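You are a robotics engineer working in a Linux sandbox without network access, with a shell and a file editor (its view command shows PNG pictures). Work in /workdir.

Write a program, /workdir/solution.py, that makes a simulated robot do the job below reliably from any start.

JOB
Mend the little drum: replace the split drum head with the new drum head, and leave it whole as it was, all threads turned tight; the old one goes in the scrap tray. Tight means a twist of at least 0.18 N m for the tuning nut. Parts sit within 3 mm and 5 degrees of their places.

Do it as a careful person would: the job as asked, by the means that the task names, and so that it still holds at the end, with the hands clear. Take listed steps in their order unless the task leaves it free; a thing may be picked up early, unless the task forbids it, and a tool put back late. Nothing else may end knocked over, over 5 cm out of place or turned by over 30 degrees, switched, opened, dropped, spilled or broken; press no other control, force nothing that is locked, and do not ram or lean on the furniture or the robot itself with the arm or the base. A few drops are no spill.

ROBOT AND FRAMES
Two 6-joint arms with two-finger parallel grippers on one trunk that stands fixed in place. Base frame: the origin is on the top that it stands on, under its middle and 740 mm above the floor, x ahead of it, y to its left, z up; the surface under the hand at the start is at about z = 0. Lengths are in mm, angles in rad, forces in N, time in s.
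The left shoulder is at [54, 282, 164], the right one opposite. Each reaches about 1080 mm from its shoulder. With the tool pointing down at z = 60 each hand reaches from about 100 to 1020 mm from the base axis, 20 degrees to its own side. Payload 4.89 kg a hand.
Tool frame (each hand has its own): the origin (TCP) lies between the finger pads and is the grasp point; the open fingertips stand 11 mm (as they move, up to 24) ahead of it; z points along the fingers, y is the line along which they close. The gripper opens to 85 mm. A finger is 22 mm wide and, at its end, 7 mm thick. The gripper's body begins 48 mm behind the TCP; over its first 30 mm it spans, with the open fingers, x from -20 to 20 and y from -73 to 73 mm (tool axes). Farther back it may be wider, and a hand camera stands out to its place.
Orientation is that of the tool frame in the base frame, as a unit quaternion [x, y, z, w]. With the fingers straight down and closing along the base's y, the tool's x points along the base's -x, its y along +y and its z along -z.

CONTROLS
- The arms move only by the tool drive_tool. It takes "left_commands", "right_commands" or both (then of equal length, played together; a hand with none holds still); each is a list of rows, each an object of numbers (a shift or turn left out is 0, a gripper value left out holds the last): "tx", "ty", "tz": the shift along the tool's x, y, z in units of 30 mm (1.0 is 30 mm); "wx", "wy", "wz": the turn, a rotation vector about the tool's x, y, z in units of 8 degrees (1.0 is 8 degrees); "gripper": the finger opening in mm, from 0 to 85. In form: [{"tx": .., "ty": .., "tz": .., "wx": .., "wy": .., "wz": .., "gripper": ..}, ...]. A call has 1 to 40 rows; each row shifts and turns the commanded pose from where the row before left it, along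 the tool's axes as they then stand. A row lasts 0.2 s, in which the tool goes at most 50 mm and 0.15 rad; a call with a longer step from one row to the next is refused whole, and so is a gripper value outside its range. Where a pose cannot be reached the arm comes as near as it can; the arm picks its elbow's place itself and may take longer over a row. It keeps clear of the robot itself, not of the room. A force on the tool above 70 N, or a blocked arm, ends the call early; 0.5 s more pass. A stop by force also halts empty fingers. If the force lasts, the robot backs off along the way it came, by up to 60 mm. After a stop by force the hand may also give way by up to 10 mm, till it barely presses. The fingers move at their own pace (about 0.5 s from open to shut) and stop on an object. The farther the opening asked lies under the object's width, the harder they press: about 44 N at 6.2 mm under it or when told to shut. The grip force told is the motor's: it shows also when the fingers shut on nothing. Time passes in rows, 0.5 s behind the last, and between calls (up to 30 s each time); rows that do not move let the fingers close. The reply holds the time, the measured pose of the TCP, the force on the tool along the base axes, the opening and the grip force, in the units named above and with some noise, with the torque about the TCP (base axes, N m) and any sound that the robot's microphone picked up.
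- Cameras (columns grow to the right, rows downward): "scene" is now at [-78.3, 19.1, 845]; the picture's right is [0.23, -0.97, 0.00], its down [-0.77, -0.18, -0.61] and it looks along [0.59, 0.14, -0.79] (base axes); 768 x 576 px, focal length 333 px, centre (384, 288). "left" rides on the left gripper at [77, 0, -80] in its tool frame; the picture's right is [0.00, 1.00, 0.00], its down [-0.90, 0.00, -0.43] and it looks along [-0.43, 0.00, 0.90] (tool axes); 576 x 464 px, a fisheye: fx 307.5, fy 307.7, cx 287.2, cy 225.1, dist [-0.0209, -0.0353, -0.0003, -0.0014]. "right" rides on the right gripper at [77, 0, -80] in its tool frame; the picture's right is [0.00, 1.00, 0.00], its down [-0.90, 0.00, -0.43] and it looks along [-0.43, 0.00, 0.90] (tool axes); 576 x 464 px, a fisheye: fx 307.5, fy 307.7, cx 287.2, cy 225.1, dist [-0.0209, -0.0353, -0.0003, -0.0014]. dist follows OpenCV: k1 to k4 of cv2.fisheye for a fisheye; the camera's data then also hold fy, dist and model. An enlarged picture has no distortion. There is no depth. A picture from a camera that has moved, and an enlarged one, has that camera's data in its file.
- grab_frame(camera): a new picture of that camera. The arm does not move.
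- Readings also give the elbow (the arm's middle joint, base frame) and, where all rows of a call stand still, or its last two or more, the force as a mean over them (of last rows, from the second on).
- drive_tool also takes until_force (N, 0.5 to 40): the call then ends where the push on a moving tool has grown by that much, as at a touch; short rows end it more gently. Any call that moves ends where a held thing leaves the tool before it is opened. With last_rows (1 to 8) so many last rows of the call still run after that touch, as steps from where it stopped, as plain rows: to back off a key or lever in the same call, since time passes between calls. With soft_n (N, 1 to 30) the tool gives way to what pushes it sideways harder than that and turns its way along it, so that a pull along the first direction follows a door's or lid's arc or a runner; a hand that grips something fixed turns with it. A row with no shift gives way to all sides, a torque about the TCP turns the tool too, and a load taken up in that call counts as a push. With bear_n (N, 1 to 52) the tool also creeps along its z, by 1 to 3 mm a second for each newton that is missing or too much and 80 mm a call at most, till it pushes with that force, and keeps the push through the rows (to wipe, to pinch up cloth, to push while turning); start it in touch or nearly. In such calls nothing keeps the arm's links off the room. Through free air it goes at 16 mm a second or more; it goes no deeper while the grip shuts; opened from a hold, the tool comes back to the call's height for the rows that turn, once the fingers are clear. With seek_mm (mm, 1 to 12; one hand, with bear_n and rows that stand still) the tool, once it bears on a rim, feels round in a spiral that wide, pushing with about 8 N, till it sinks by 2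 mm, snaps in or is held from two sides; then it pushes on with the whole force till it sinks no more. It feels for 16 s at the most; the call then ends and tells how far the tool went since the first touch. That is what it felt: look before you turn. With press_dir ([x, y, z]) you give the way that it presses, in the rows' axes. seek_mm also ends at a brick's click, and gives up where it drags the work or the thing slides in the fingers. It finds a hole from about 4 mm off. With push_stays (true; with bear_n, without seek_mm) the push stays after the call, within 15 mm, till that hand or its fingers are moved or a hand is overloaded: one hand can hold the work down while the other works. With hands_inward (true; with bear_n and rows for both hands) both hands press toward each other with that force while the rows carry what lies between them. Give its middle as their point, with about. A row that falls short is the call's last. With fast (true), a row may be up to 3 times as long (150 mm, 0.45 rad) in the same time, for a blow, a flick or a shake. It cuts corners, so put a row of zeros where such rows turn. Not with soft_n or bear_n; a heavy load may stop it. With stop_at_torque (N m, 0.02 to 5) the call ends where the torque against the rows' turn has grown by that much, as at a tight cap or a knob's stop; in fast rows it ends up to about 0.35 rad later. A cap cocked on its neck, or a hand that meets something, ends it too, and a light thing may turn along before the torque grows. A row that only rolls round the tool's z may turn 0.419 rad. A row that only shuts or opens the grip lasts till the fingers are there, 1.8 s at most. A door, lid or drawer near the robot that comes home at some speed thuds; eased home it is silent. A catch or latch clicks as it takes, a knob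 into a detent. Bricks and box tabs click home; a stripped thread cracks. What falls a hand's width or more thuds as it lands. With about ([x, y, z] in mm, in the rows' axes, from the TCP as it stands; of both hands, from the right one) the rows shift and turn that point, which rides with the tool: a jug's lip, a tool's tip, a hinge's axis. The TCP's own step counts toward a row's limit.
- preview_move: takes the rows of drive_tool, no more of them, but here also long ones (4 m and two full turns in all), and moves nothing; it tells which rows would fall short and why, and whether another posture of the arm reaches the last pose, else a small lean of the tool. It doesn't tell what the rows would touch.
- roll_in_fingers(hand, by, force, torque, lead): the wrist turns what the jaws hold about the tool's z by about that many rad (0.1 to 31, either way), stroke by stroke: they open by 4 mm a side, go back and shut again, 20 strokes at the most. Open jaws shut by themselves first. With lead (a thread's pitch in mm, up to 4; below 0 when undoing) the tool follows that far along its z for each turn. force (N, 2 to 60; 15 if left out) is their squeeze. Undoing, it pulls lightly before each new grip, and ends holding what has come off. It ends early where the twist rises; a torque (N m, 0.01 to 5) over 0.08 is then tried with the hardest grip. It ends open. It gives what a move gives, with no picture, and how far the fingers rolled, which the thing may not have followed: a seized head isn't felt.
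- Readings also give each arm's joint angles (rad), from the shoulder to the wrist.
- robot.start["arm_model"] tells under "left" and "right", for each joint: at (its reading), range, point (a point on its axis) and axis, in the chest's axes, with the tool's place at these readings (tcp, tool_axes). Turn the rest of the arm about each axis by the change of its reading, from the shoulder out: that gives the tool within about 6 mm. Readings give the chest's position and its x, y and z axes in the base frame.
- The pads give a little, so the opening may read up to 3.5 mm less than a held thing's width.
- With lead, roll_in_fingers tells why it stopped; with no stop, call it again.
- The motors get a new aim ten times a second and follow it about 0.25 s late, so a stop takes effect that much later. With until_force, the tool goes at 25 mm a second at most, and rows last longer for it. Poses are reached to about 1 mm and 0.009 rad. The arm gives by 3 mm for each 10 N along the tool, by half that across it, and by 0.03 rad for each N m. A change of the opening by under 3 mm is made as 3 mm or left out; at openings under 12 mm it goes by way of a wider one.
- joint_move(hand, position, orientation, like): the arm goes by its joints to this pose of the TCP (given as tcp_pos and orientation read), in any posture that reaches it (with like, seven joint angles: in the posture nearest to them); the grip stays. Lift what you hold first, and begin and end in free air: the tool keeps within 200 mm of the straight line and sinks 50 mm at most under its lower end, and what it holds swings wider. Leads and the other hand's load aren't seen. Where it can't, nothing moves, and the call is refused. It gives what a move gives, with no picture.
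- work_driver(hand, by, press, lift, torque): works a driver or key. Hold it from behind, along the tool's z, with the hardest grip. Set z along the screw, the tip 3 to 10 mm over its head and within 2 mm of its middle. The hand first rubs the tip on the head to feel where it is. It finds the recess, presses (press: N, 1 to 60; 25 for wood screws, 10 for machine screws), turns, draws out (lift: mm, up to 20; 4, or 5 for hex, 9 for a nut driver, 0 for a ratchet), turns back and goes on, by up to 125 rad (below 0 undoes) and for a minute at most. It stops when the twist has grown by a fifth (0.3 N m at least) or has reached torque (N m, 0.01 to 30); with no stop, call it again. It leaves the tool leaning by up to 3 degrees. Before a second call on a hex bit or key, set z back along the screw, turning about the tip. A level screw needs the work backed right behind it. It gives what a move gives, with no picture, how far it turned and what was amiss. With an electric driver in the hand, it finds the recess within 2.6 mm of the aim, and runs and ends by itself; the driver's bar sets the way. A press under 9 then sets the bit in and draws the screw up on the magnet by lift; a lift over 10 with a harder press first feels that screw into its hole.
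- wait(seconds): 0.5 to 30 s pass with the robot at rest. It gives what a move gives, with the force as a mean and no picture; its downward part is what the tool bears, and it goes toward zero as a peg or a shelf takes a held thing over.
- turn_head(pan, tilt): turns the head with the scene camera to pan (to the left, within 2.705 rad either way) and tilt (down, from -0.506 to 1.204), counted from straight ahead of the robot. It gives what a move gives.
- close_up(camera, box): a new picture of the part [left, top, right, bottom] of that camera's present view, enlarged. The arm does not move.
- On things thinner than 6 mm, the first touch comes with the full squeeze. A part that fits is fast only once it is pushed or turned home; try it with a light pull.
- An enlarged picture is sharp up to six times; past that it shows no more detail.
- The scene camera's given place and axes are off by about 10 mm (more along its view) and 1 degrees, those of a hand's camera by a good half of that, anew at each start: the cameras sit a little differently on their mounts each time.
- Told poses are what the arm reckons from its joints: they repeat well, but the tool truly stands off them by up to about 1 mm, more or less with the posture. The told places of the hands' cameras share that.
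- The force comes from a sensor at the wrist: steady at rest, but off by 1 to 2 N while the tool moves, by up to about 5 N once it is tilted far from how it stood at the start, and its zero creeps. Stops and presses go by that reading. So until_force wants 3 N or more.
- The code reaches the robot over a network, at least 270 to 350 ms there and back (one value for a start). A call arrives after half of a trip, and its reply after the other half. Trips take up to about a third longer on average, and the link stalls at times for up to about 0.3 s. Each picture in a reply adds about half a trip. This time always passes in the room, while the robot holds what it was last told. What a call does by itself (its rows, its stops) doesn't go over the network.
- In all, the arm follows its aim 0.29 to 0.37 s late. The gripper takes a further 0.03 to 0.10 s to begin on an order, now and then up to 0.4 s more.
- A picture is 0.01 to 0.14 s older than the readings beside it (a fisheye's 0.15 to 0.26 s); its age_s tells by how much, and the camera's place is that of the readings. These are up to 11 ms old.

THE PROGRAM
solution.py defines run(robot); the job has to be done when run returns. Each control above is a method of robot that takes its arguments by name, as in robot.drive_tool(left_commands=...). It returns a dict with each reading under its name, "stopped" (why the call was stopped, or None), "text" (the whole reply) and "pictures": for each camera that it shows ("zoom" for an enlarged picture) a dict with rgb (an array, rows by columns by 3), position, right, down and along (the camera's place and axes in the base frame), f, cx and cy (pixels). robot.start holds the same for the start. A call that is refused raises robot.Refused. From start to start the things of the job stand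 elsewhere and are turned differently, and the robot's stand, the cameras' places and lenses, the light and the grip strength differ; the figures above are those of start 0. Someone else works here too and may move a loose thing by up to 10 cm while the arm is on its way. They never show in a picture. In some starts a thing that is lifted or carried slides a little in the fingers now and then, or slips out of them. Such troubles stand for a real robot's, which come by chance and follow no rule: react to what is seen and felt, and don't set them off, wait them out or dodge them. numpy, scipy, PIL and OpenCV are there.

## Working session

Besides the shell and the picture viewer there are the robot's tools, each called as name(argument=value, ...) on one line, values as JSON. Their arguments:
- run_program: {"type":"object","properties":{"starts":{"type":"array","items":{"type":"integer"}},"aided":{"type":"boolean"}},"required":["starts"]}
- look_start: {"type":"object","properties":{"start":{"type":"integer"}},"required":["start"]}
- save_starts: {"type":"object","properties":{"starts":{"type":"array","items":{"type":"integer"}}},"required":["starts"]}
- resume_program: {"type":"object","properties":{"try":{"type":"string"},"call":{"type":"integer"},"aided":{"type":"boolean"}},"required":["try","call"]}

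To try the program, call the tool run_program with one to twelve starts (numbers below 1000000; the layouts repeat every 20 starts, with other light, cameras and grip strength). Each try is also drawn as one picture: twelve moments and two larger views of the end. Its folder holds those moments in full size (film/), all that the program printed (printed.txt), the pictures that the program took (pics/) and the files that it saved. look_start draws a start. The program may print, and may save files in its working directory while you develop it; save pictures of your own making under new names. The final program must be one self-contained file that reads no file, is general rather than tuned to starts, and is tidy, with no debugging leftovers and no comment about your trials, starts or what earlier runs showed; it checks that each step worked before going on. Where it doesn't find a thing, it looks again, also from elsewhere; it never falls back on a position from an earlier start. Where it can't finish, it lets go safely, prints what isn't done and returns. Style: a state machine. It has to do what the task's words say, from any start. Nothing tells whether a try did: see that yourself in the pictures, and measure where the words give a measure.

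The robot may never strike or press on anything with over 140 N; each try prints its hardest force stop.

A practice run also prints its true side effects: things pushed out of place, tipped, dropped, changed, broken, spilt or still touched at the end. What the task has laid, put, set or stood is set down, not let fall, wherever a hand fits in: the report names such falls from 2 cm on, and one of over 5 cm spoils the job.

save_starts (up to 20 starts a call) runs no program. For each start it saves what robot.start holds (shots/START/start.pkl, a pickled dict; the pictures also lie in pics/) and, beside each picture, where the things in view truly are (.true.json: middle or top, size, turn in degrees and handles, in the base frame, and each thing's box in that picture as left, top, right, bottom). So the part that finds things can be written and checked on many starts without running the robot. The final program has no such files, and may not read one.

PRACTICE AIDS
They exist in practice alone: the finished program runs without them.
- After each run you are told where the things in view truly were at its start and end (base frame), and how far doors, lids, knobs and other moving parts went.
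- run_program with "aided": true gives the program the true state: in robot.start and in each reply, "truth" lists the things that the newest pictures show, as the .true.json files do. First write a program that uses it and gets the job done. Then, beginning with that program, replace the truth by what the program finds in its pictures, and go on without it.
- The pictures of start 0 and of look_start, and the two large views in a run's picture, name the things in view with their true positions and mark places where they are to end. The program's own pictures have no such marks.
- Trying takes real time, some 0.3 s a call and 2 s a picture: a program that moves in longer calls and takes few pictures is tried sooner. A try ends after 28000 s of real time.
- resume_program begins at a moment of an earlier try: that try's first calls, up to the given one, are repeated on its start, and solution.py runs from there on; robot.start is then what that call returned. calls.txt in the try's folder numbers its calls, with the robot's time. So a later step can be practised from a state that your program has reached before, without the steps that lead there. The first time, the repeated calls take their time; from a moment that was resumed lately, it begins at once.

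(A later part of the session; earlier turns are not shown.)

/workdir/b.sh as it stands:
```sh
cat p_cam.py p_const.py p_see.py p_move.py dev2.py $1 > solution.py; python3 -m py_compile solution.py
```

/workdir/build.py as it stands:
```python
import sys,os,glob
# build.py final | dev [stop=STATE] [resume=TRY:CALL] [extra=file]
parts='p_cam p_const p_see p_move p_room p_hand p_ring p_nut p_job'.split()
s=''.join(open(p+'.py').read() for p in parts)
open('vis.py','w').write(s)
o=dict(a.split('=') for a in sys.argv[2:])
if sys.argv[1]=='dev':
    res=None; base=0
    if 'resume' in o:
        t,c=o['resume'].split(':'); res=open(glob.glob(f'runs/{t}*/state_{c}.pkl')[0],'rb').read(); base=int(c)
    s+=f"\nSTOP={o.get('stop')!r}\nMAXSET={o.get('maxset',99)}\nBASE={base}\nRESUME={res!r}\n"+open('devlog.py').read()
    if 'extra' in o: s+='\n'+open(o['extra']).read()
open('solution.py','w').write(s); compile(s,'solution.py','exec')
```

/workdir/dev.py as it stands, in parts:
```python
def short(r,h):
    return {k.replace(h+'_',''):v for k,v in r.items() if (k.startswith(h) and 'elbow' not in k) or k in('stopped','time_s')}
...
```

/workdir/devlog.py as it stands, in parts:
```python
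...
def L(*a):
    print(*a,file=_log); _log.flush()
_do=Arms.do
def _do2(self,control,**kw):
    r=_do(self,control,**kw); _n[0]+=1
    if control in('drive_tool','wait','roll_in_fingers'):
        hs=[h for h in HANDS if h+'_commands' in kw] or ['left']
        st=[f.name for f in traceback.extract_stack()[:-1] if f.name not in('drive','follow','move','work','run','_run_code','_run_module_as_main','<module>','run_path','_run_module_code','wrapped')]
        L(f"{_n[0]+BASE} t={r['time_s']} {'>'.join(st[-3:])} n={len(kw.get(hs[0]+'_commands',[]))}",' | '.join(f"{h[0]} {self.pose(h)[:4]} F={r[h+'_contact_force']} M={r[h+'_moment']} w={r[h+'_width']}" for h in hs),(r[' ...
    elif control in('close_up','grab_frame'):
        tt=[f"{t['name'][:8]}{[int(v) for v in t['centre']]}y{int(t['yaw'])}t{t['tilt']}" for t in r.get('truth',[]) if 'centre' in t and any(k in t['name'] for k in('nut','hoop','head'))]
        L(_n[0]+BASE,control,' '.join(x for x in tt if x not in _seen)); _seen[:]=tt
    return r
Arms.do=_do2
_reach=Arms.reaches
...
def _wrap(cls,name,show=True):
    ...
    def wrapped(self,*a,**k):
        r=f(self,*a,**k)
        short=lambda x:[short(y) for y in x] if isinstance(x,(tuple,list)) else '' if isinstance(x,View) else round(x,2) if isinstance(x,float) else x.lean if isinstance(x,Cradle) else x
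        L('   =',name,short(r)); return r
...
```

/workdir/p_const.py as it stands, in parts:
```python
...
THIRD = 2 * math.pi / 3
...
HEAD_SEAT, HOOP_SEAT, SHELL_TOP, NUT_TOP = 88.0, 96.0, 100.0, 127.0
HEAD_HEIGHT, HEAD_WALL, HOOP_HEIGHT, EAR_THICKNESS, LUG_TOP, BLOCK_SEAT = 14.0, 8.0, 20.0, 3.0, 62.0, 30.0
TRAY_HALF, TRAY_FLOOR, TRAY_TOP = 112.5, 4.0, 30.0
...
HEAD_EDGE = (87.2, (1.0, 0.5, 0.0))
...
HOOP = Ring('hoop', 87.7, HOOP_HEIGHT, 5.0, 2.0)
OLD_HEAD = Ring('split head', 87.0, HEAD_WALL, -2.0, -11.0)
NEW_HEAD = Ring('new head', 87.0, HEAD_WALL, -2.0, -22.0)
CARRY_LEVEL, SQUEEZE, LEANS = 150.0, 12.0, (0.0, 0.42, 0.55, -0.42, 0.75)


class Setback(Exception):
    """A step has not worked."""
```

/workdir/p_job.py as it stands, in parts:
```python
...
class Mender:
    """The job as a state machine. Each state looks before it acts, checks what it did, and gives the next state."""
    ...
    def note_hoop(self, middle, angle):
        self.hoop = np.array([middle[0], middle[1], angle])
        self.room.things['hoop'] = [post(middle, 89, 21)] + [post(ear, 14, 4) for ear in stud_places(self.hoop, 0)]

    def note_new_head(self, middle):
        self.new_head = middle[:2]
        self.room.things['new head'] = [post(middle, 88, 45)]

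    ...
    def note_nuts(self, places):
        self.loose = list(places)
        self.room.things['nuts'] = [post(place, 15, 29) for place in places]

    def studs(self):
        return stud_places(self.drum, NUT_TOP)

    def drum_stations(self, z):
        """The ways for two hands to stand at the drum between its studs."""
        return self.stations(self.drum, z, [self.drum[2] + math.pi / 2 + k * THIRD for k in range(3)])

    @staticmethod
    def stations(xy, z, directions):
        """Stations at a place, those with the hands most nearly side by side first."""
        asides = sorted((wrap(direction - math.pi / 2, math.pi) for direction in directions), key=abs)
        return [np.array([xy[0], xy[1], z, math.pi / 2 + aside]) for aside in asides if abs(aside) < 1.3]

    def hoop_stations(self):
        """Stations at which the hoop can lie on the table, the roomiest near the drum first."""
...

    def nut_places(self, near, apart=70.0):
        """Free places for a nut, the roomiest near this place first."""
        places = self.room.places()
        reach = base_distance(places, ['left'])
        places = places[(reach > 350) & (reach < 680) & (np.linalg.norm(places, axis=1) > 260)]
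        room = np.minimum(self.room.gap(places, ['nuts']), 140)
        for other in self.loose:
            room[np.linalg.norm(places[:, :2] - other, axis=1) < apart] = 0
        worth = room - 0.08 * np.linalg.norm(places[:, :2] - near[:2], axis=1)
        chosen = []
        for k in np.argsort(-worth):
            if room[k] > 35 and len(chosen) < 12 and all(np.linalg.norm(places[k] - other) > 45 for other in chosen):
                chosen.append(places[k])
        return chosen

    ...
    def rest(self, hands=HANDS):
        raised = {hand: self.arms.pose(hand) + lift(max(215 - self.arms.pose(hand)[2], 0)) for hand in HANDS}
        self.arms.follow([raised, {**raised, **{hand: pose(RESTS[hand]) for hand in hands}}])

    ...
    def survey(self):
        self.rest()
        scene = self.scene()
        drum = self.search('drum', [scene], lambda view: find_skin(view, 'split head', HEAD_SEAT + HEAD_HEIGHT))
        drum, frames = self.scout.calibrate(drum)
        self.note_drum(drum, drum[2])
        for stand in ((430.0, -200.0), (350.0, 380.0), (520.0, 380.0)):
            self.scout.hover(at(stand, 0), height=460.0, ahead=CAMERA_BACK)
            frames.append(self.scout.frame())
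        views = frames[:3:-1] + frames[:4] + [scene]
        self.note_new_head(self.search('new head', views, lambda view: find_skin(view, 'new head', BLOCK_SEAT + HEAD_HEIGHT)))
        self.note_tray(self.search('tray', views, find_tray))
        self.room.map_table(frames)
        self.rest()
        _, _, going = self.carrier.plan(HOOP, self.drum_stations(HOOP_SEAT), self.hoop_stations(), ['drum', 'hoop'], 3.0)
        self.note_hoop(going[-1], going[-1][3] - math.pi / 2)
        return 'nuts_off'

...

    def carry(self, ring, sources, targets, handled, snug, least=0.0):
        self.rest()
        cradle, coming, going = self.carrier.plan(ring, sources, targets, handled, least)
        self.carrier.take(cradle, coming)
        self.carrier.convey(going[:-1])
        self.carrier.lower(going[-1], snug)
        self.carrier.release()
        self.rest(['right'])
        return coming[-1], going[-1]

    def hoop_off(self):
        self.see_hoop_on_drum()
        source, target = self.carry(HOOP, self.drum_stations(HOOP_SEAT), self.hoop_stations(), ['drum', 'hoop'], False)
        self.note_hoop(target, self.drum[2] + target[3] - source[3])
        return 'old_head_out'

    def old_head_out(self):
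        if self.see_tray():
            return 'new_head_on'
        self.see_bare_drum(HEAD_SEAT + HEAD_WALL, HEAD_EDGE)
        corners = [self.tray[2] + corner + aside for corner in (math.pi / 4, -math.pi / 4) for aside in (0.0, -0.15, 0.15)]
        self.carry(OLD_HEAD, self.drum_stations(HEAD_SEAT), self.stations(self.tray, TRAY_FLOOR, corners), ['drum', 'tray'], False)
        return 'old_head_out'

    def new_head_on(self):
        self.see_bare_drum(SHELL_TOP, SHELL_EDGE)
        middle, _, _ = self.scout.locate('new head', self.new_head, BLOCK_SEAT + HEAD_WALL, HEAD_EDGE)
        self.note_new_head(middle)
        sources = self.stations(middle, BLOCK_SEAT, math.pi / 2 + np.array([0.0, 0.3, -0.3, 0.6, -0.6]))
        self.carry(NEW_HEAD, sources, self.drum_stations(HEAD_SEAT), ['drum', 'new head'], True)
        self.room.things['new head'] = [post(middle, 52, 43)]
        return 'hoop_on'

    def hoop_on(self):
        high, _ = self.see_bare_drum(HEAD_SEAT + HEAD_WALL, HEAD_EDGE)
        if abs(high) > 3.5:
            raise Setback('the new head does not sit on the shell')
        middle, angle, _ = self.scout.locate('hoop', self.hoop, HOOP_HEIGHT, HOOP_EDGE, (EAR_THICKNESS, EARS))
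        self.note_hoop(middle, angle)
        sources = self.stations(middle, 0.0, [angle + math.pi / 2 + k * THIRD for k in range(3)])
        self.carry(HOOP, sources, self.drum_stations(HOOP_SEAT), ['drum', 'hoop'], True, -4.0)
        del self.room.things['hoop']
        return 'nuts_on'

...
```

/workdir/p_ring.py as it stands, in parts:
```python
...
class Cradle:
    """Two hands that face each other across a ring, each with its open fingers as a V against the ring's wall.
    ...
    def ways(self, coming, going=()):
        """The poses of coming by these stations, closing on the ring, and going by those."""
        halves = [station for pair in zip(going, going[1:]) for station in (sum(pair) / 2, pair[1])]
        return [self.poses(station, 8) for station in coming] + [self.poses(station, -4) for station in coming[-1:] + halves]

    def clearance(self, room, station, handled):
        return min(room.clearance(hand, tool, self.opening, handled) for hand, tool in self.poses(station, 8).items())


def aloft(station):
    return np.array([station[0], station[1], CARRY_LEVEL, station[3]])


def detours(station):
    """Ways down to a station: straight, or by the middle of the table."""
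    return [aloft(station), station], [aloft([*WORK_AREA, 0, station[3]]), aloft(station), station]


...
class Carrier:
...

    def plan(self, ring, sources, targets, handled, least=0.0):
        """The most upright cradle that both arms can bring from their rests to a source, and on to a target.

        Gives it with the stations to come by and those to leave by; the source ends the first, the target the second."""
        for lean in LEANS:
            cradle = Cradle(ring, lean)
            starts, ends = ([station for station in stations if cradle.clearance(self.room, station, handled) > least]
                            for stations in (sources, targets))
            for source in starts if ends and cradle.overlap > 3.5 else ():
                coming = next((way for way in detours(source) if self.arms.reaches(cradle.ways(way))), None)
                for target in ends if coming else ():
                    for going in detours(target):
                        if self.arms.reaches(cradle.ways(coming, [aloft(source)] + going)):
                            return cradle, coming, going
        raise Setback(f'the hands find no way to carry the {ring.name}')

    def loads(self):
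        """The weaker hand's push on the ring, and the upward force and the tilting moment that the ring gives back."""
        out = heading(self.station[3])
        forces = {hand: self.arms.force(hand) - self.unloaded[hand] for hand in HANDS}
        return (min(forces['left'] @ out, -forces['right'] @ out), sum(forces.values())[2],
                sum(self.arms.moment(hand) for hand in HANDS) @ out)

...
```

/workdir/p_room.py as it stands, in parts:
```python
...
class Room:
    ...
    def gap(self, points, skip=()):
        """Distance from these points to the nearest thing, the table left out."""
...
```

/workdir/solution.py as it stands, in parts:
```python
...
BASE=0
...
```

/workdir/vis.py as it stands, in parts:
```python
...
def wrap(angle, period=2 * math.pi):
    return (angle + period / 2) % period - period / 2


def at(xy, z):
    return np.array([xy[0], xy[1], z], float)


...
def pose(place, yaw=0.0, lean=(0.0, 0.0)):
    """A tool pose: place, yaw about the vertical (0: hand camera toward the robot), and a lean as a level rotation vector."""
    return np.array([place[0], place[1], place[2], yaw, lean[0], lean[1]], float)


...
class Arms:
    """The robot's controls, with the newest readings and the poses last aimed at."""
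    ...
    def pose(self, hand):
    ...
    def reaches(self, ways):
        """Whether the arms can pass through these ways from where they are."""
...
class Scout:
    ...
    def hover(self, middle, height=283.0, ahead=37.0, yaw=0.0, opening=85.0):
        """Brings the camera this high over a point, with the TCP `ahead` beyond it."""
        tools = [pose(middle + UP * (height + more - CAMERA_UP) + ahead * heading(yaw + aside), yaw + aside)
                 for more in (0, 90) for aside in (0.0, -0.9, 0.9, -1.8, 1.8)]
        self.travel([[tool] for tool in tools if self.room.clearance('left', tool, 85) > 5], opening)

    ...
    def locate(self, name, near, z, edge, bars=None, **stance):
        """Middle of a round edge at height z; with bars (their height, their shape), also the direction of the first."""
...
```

```bash
cd /workdir; cat > ed.py <<'E'
def sub(f,a,b,n=1):
    s=open(f).read(); assert s.count(a)>=1,(f,a); open(f,'w').write(s.replace(a,b) if n==0 else s.replace(a,b,n))
def between(f,a,b,new):
    s=open(f).read(); i=s.index(a); j=s.index(b,i+1) if b else len(s); open(f,'w').write(s[:i]+new+s[j:])
E
python3 - <<'E'
from ed import *
between('p_ring.py',"    def plan(self","    def loads(self):",'''    def plan(self, ring, pairs, handled, least=0.0):
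        """The most upright cradle that both arms can bring from their rests to a source and on to its target.

        Gives it with the stations to come by and those to go by; the source ends the first, the target the second."""
        pairs = list(pairs)
        for lean in LEANS:
            cradle, comings = Cradle(ring, lean), {}
            for source, target in pairs if cradle.overlap > 3.5 else ():
                if min(cradle.clearance(self.room, station, handled) for station in (source, target)) < least:
                    continue
                if tuple(source) not in comings:
                    comings[tuple(source)] = next((way for way in detours(source) if self.arms.reaches(cradle.ways(way))), None)
                coming = comings[tuple(source)]
                for going in detours(target) if coming else ():
                    if self.arms.reaches(cradle.ways(coming, [aloft(source)] + going)):
                        return cradle, coming, going
        raise Setback(f'the hands find no way to carry the {ring.name}')

''')
sub('p_job.py','''    def drum_stations(self, z):
        """The ways for two hands to stand at the drum between its studs."""
        return self.stations(self.drum, z, [self.drum[2] + math.pi / 2 + k * THIRD for k in range(3)])
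''','''    def drum_stations(self, z, leeway=(0.0,)):
        """The ways for two hands to stand at the drum between its studs."""
        return [station for more in leeway
                for station in self.stations(self.drum, z, [self.drum[2] + math.pi / 2 + k * THIRD + more for k in range(3)])]
''')
sub('p_job.py',"self.carrier.plan(HOOP, self.drum_stations(HOOP_SEAT), self.hoop_stations(), ['drum', 'hoop'], 3.0)","self.carrier.plan(HOOP, self.hoop_moves(), ['drum', 'hoop'], 3.0)")
sub('p_job.py',"    def nut_places(",'''    def hoop_moves(self):
        return itertools.product(self.drum_stations(HOOP_SEAT), self.hoop_stations())

    def nut_places(''')
sub('p_job.py',"def carry(self, ring, sources, targets, handled","def carry(self, ring, pairs, handled")
sub('p_job.py',"plan(ring, sources, targets, handled","plan(ring, pairs, handled")
sub('p_job.py',"self.carry(HOOP, self.drum_stations(HOOP_SEAT), self.hoop_stations(), ","self.carry(HOOP, self.hoop_moves(), ")
sub('p_job.py',"self.carry(OLD_HEAD, self.drum_stations(HEAD_SEAT), self.stations(self.tray, TRAY_FLOOR, corners), ['drum', 'tray'], False)",
'''targets = [station for corner in corners for station in self.stations(self.tray, TRAY_FLOOR, [corner])]
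        self.carry(OLD_HEAD, itertools.product(self.drum_stations(HEAD_SEAT, LEEWAY), targets), ['drum', 'tray'], False)''')
sub('p_job.py',"for corner in (math.pi / 4, -math.pi / 4) for aside in (0.0, -0.15, 0.15)]","for aside in LEEWAY for corner in (math.pi / 4, -math.pi / 4)]")
sub('p_job.py',"np.array([0.0, 0.3, -0.3, 0.6, -0.6]))","np.linspace(-0.8, 0.8, 9))")
sub('p_job.py',"self.carry(NEW_HEAD, sources, self.drum_stations(HEAD_SEAT), ","self.carry(NEW_HEAD, itertools.product(sources, self.drum_stations(HEAD_SEAT, LEEWAY)), ")
sub('p_job.py',"        self.carry(HOOP, sources, self.drum_stations(HOOP_SEAT), ['drum', 'hoop'], True, -4.0)",
'''        pairs = [(source, target) for source in sources for target in self.drum_stations(HOOP_SEAT)
                 if abs(wrap(angle + target[3] - source[3] - self.drum[2], THIRD)) < 0.1]
        self.carry(HOOP, pairs, ['drum', 'hoop'], True, -4.0)''')
sub('p_const.py',"(0.0, 0.42, 0.55, -0.42, 0.75)\n","(0.0, 0.42, 0.55, -0.42, 0.75)\nLEEWAY = (0.0, -0.15, 0.15)\n")
sub('devlog.py',"short=lambda x:[short(y) for y in x]","short=lambda x:{k:short(v) for k,v in x.items()} if isinstance(x,dict) else [short(y) for y in x]")
sub('devlog.py',"""        L(f"{_n[0]+BASE} t=""","""        if TRUTH and 'truth' in r: _truth(r,'   ~')
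        L(f"{_n[0]+BASE} t=""")
between('devlog.py',"        tt=[f","    return r\nArms.do","""        _truth(r,f'{_n[0]+BASE} {control}',True)
""")
sub('devlog.py',"_do=Arms.do\n",'''TRUTH=True
def _truth(r,tag,always=False):
    tt=[f"{t['name'][:8]}{[int(v) for v in t['centre']]}y{int(t['yaw'])}t{t['tilt']}".replace(' ','') for t in r.get('truth',[]) if 'centre' in t and any(k in t['name'] for k in('nut','hoop','head'))]
    new=[x for x in tt if x not in _seen]; _seen[:]=(_seen+new)[-12:]
    if new or always: L(tag,' '.join(new))
_do=Arms.do
''')
E
cat > x2.py <<'E'
def run(robot):
    m=Mender(robot); m.survey(); C=m.carrier
    def P(name,ring,pairs,handled,least=0):
        n=_n[0]
        try:
            c,a,b=C.plan(ring,pairs,handled,least); print(name,c.lean,len(a),len(b),a[-1][3].round(2),b[-1][[0,1,3]].round(2),'clr',*[int(c.clearance(m.room,s,handled)) for s in(a[-1],b[-1])],'n',_n[0]-n,end=' | '); return a[-1],b[-1]
        except Setback as e: print(name,'FAIL',_n[0]-n,end=' | ')
    for k in range(3):
        pl=m.nut_places(m.drum); m.note_nuts(m.loose+[pl[0][:2]]); print(pl[0][:2].astype(int),int(m.room.gap(pl[0],['nuts'])),end=' ')
    s,t=P('hoop',HOOP,m.hoop_moves(),['drum','hoop']); m.note_hoop(t,m.drum[2]+t[3]-s[3])
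    corners=[m.tray[2]+corner+aside for aside in LEEWAY for corner in (math.pi/4,-math.pi/4)]
    P('old',OLD_HEAD,itertools.product(m.drum_stations(HEAD_SEAT,LEEWAY),[s for c in corners for s in m.stations(m.tray,TRAY_FLOOR,[c])]),['drum','tray'])
    middle,_,_=m.scout.locate('new head',m.new_head,BLOCK_SEAT+HEAD_WALL,HEAD_EDGE); m.note_new_head(middle); m.rest()
    P('new',NEW_HEAD,itertools.product(m.stations(middle,BLOCK_SEAT,math.pi/2+np.linspace(-.8,.8,9)),m.drum_stations(HEAD_SEAT,LEEWAY)),['drum','new head'])
    P('back',HOOP,[(t,s)],['drum','hoop'],-4)
    m.scout.hover(at(m.hoop,20)); print('look',m.arms.pose('left')[3].round(1))
_print=print
_o=open('plan.txt','w')
def print(*a,**k): _print(*a,**k,file=_o); _o.flush()
E
python3 build.py dev extra=x2.py
```

```text
(no output)
```

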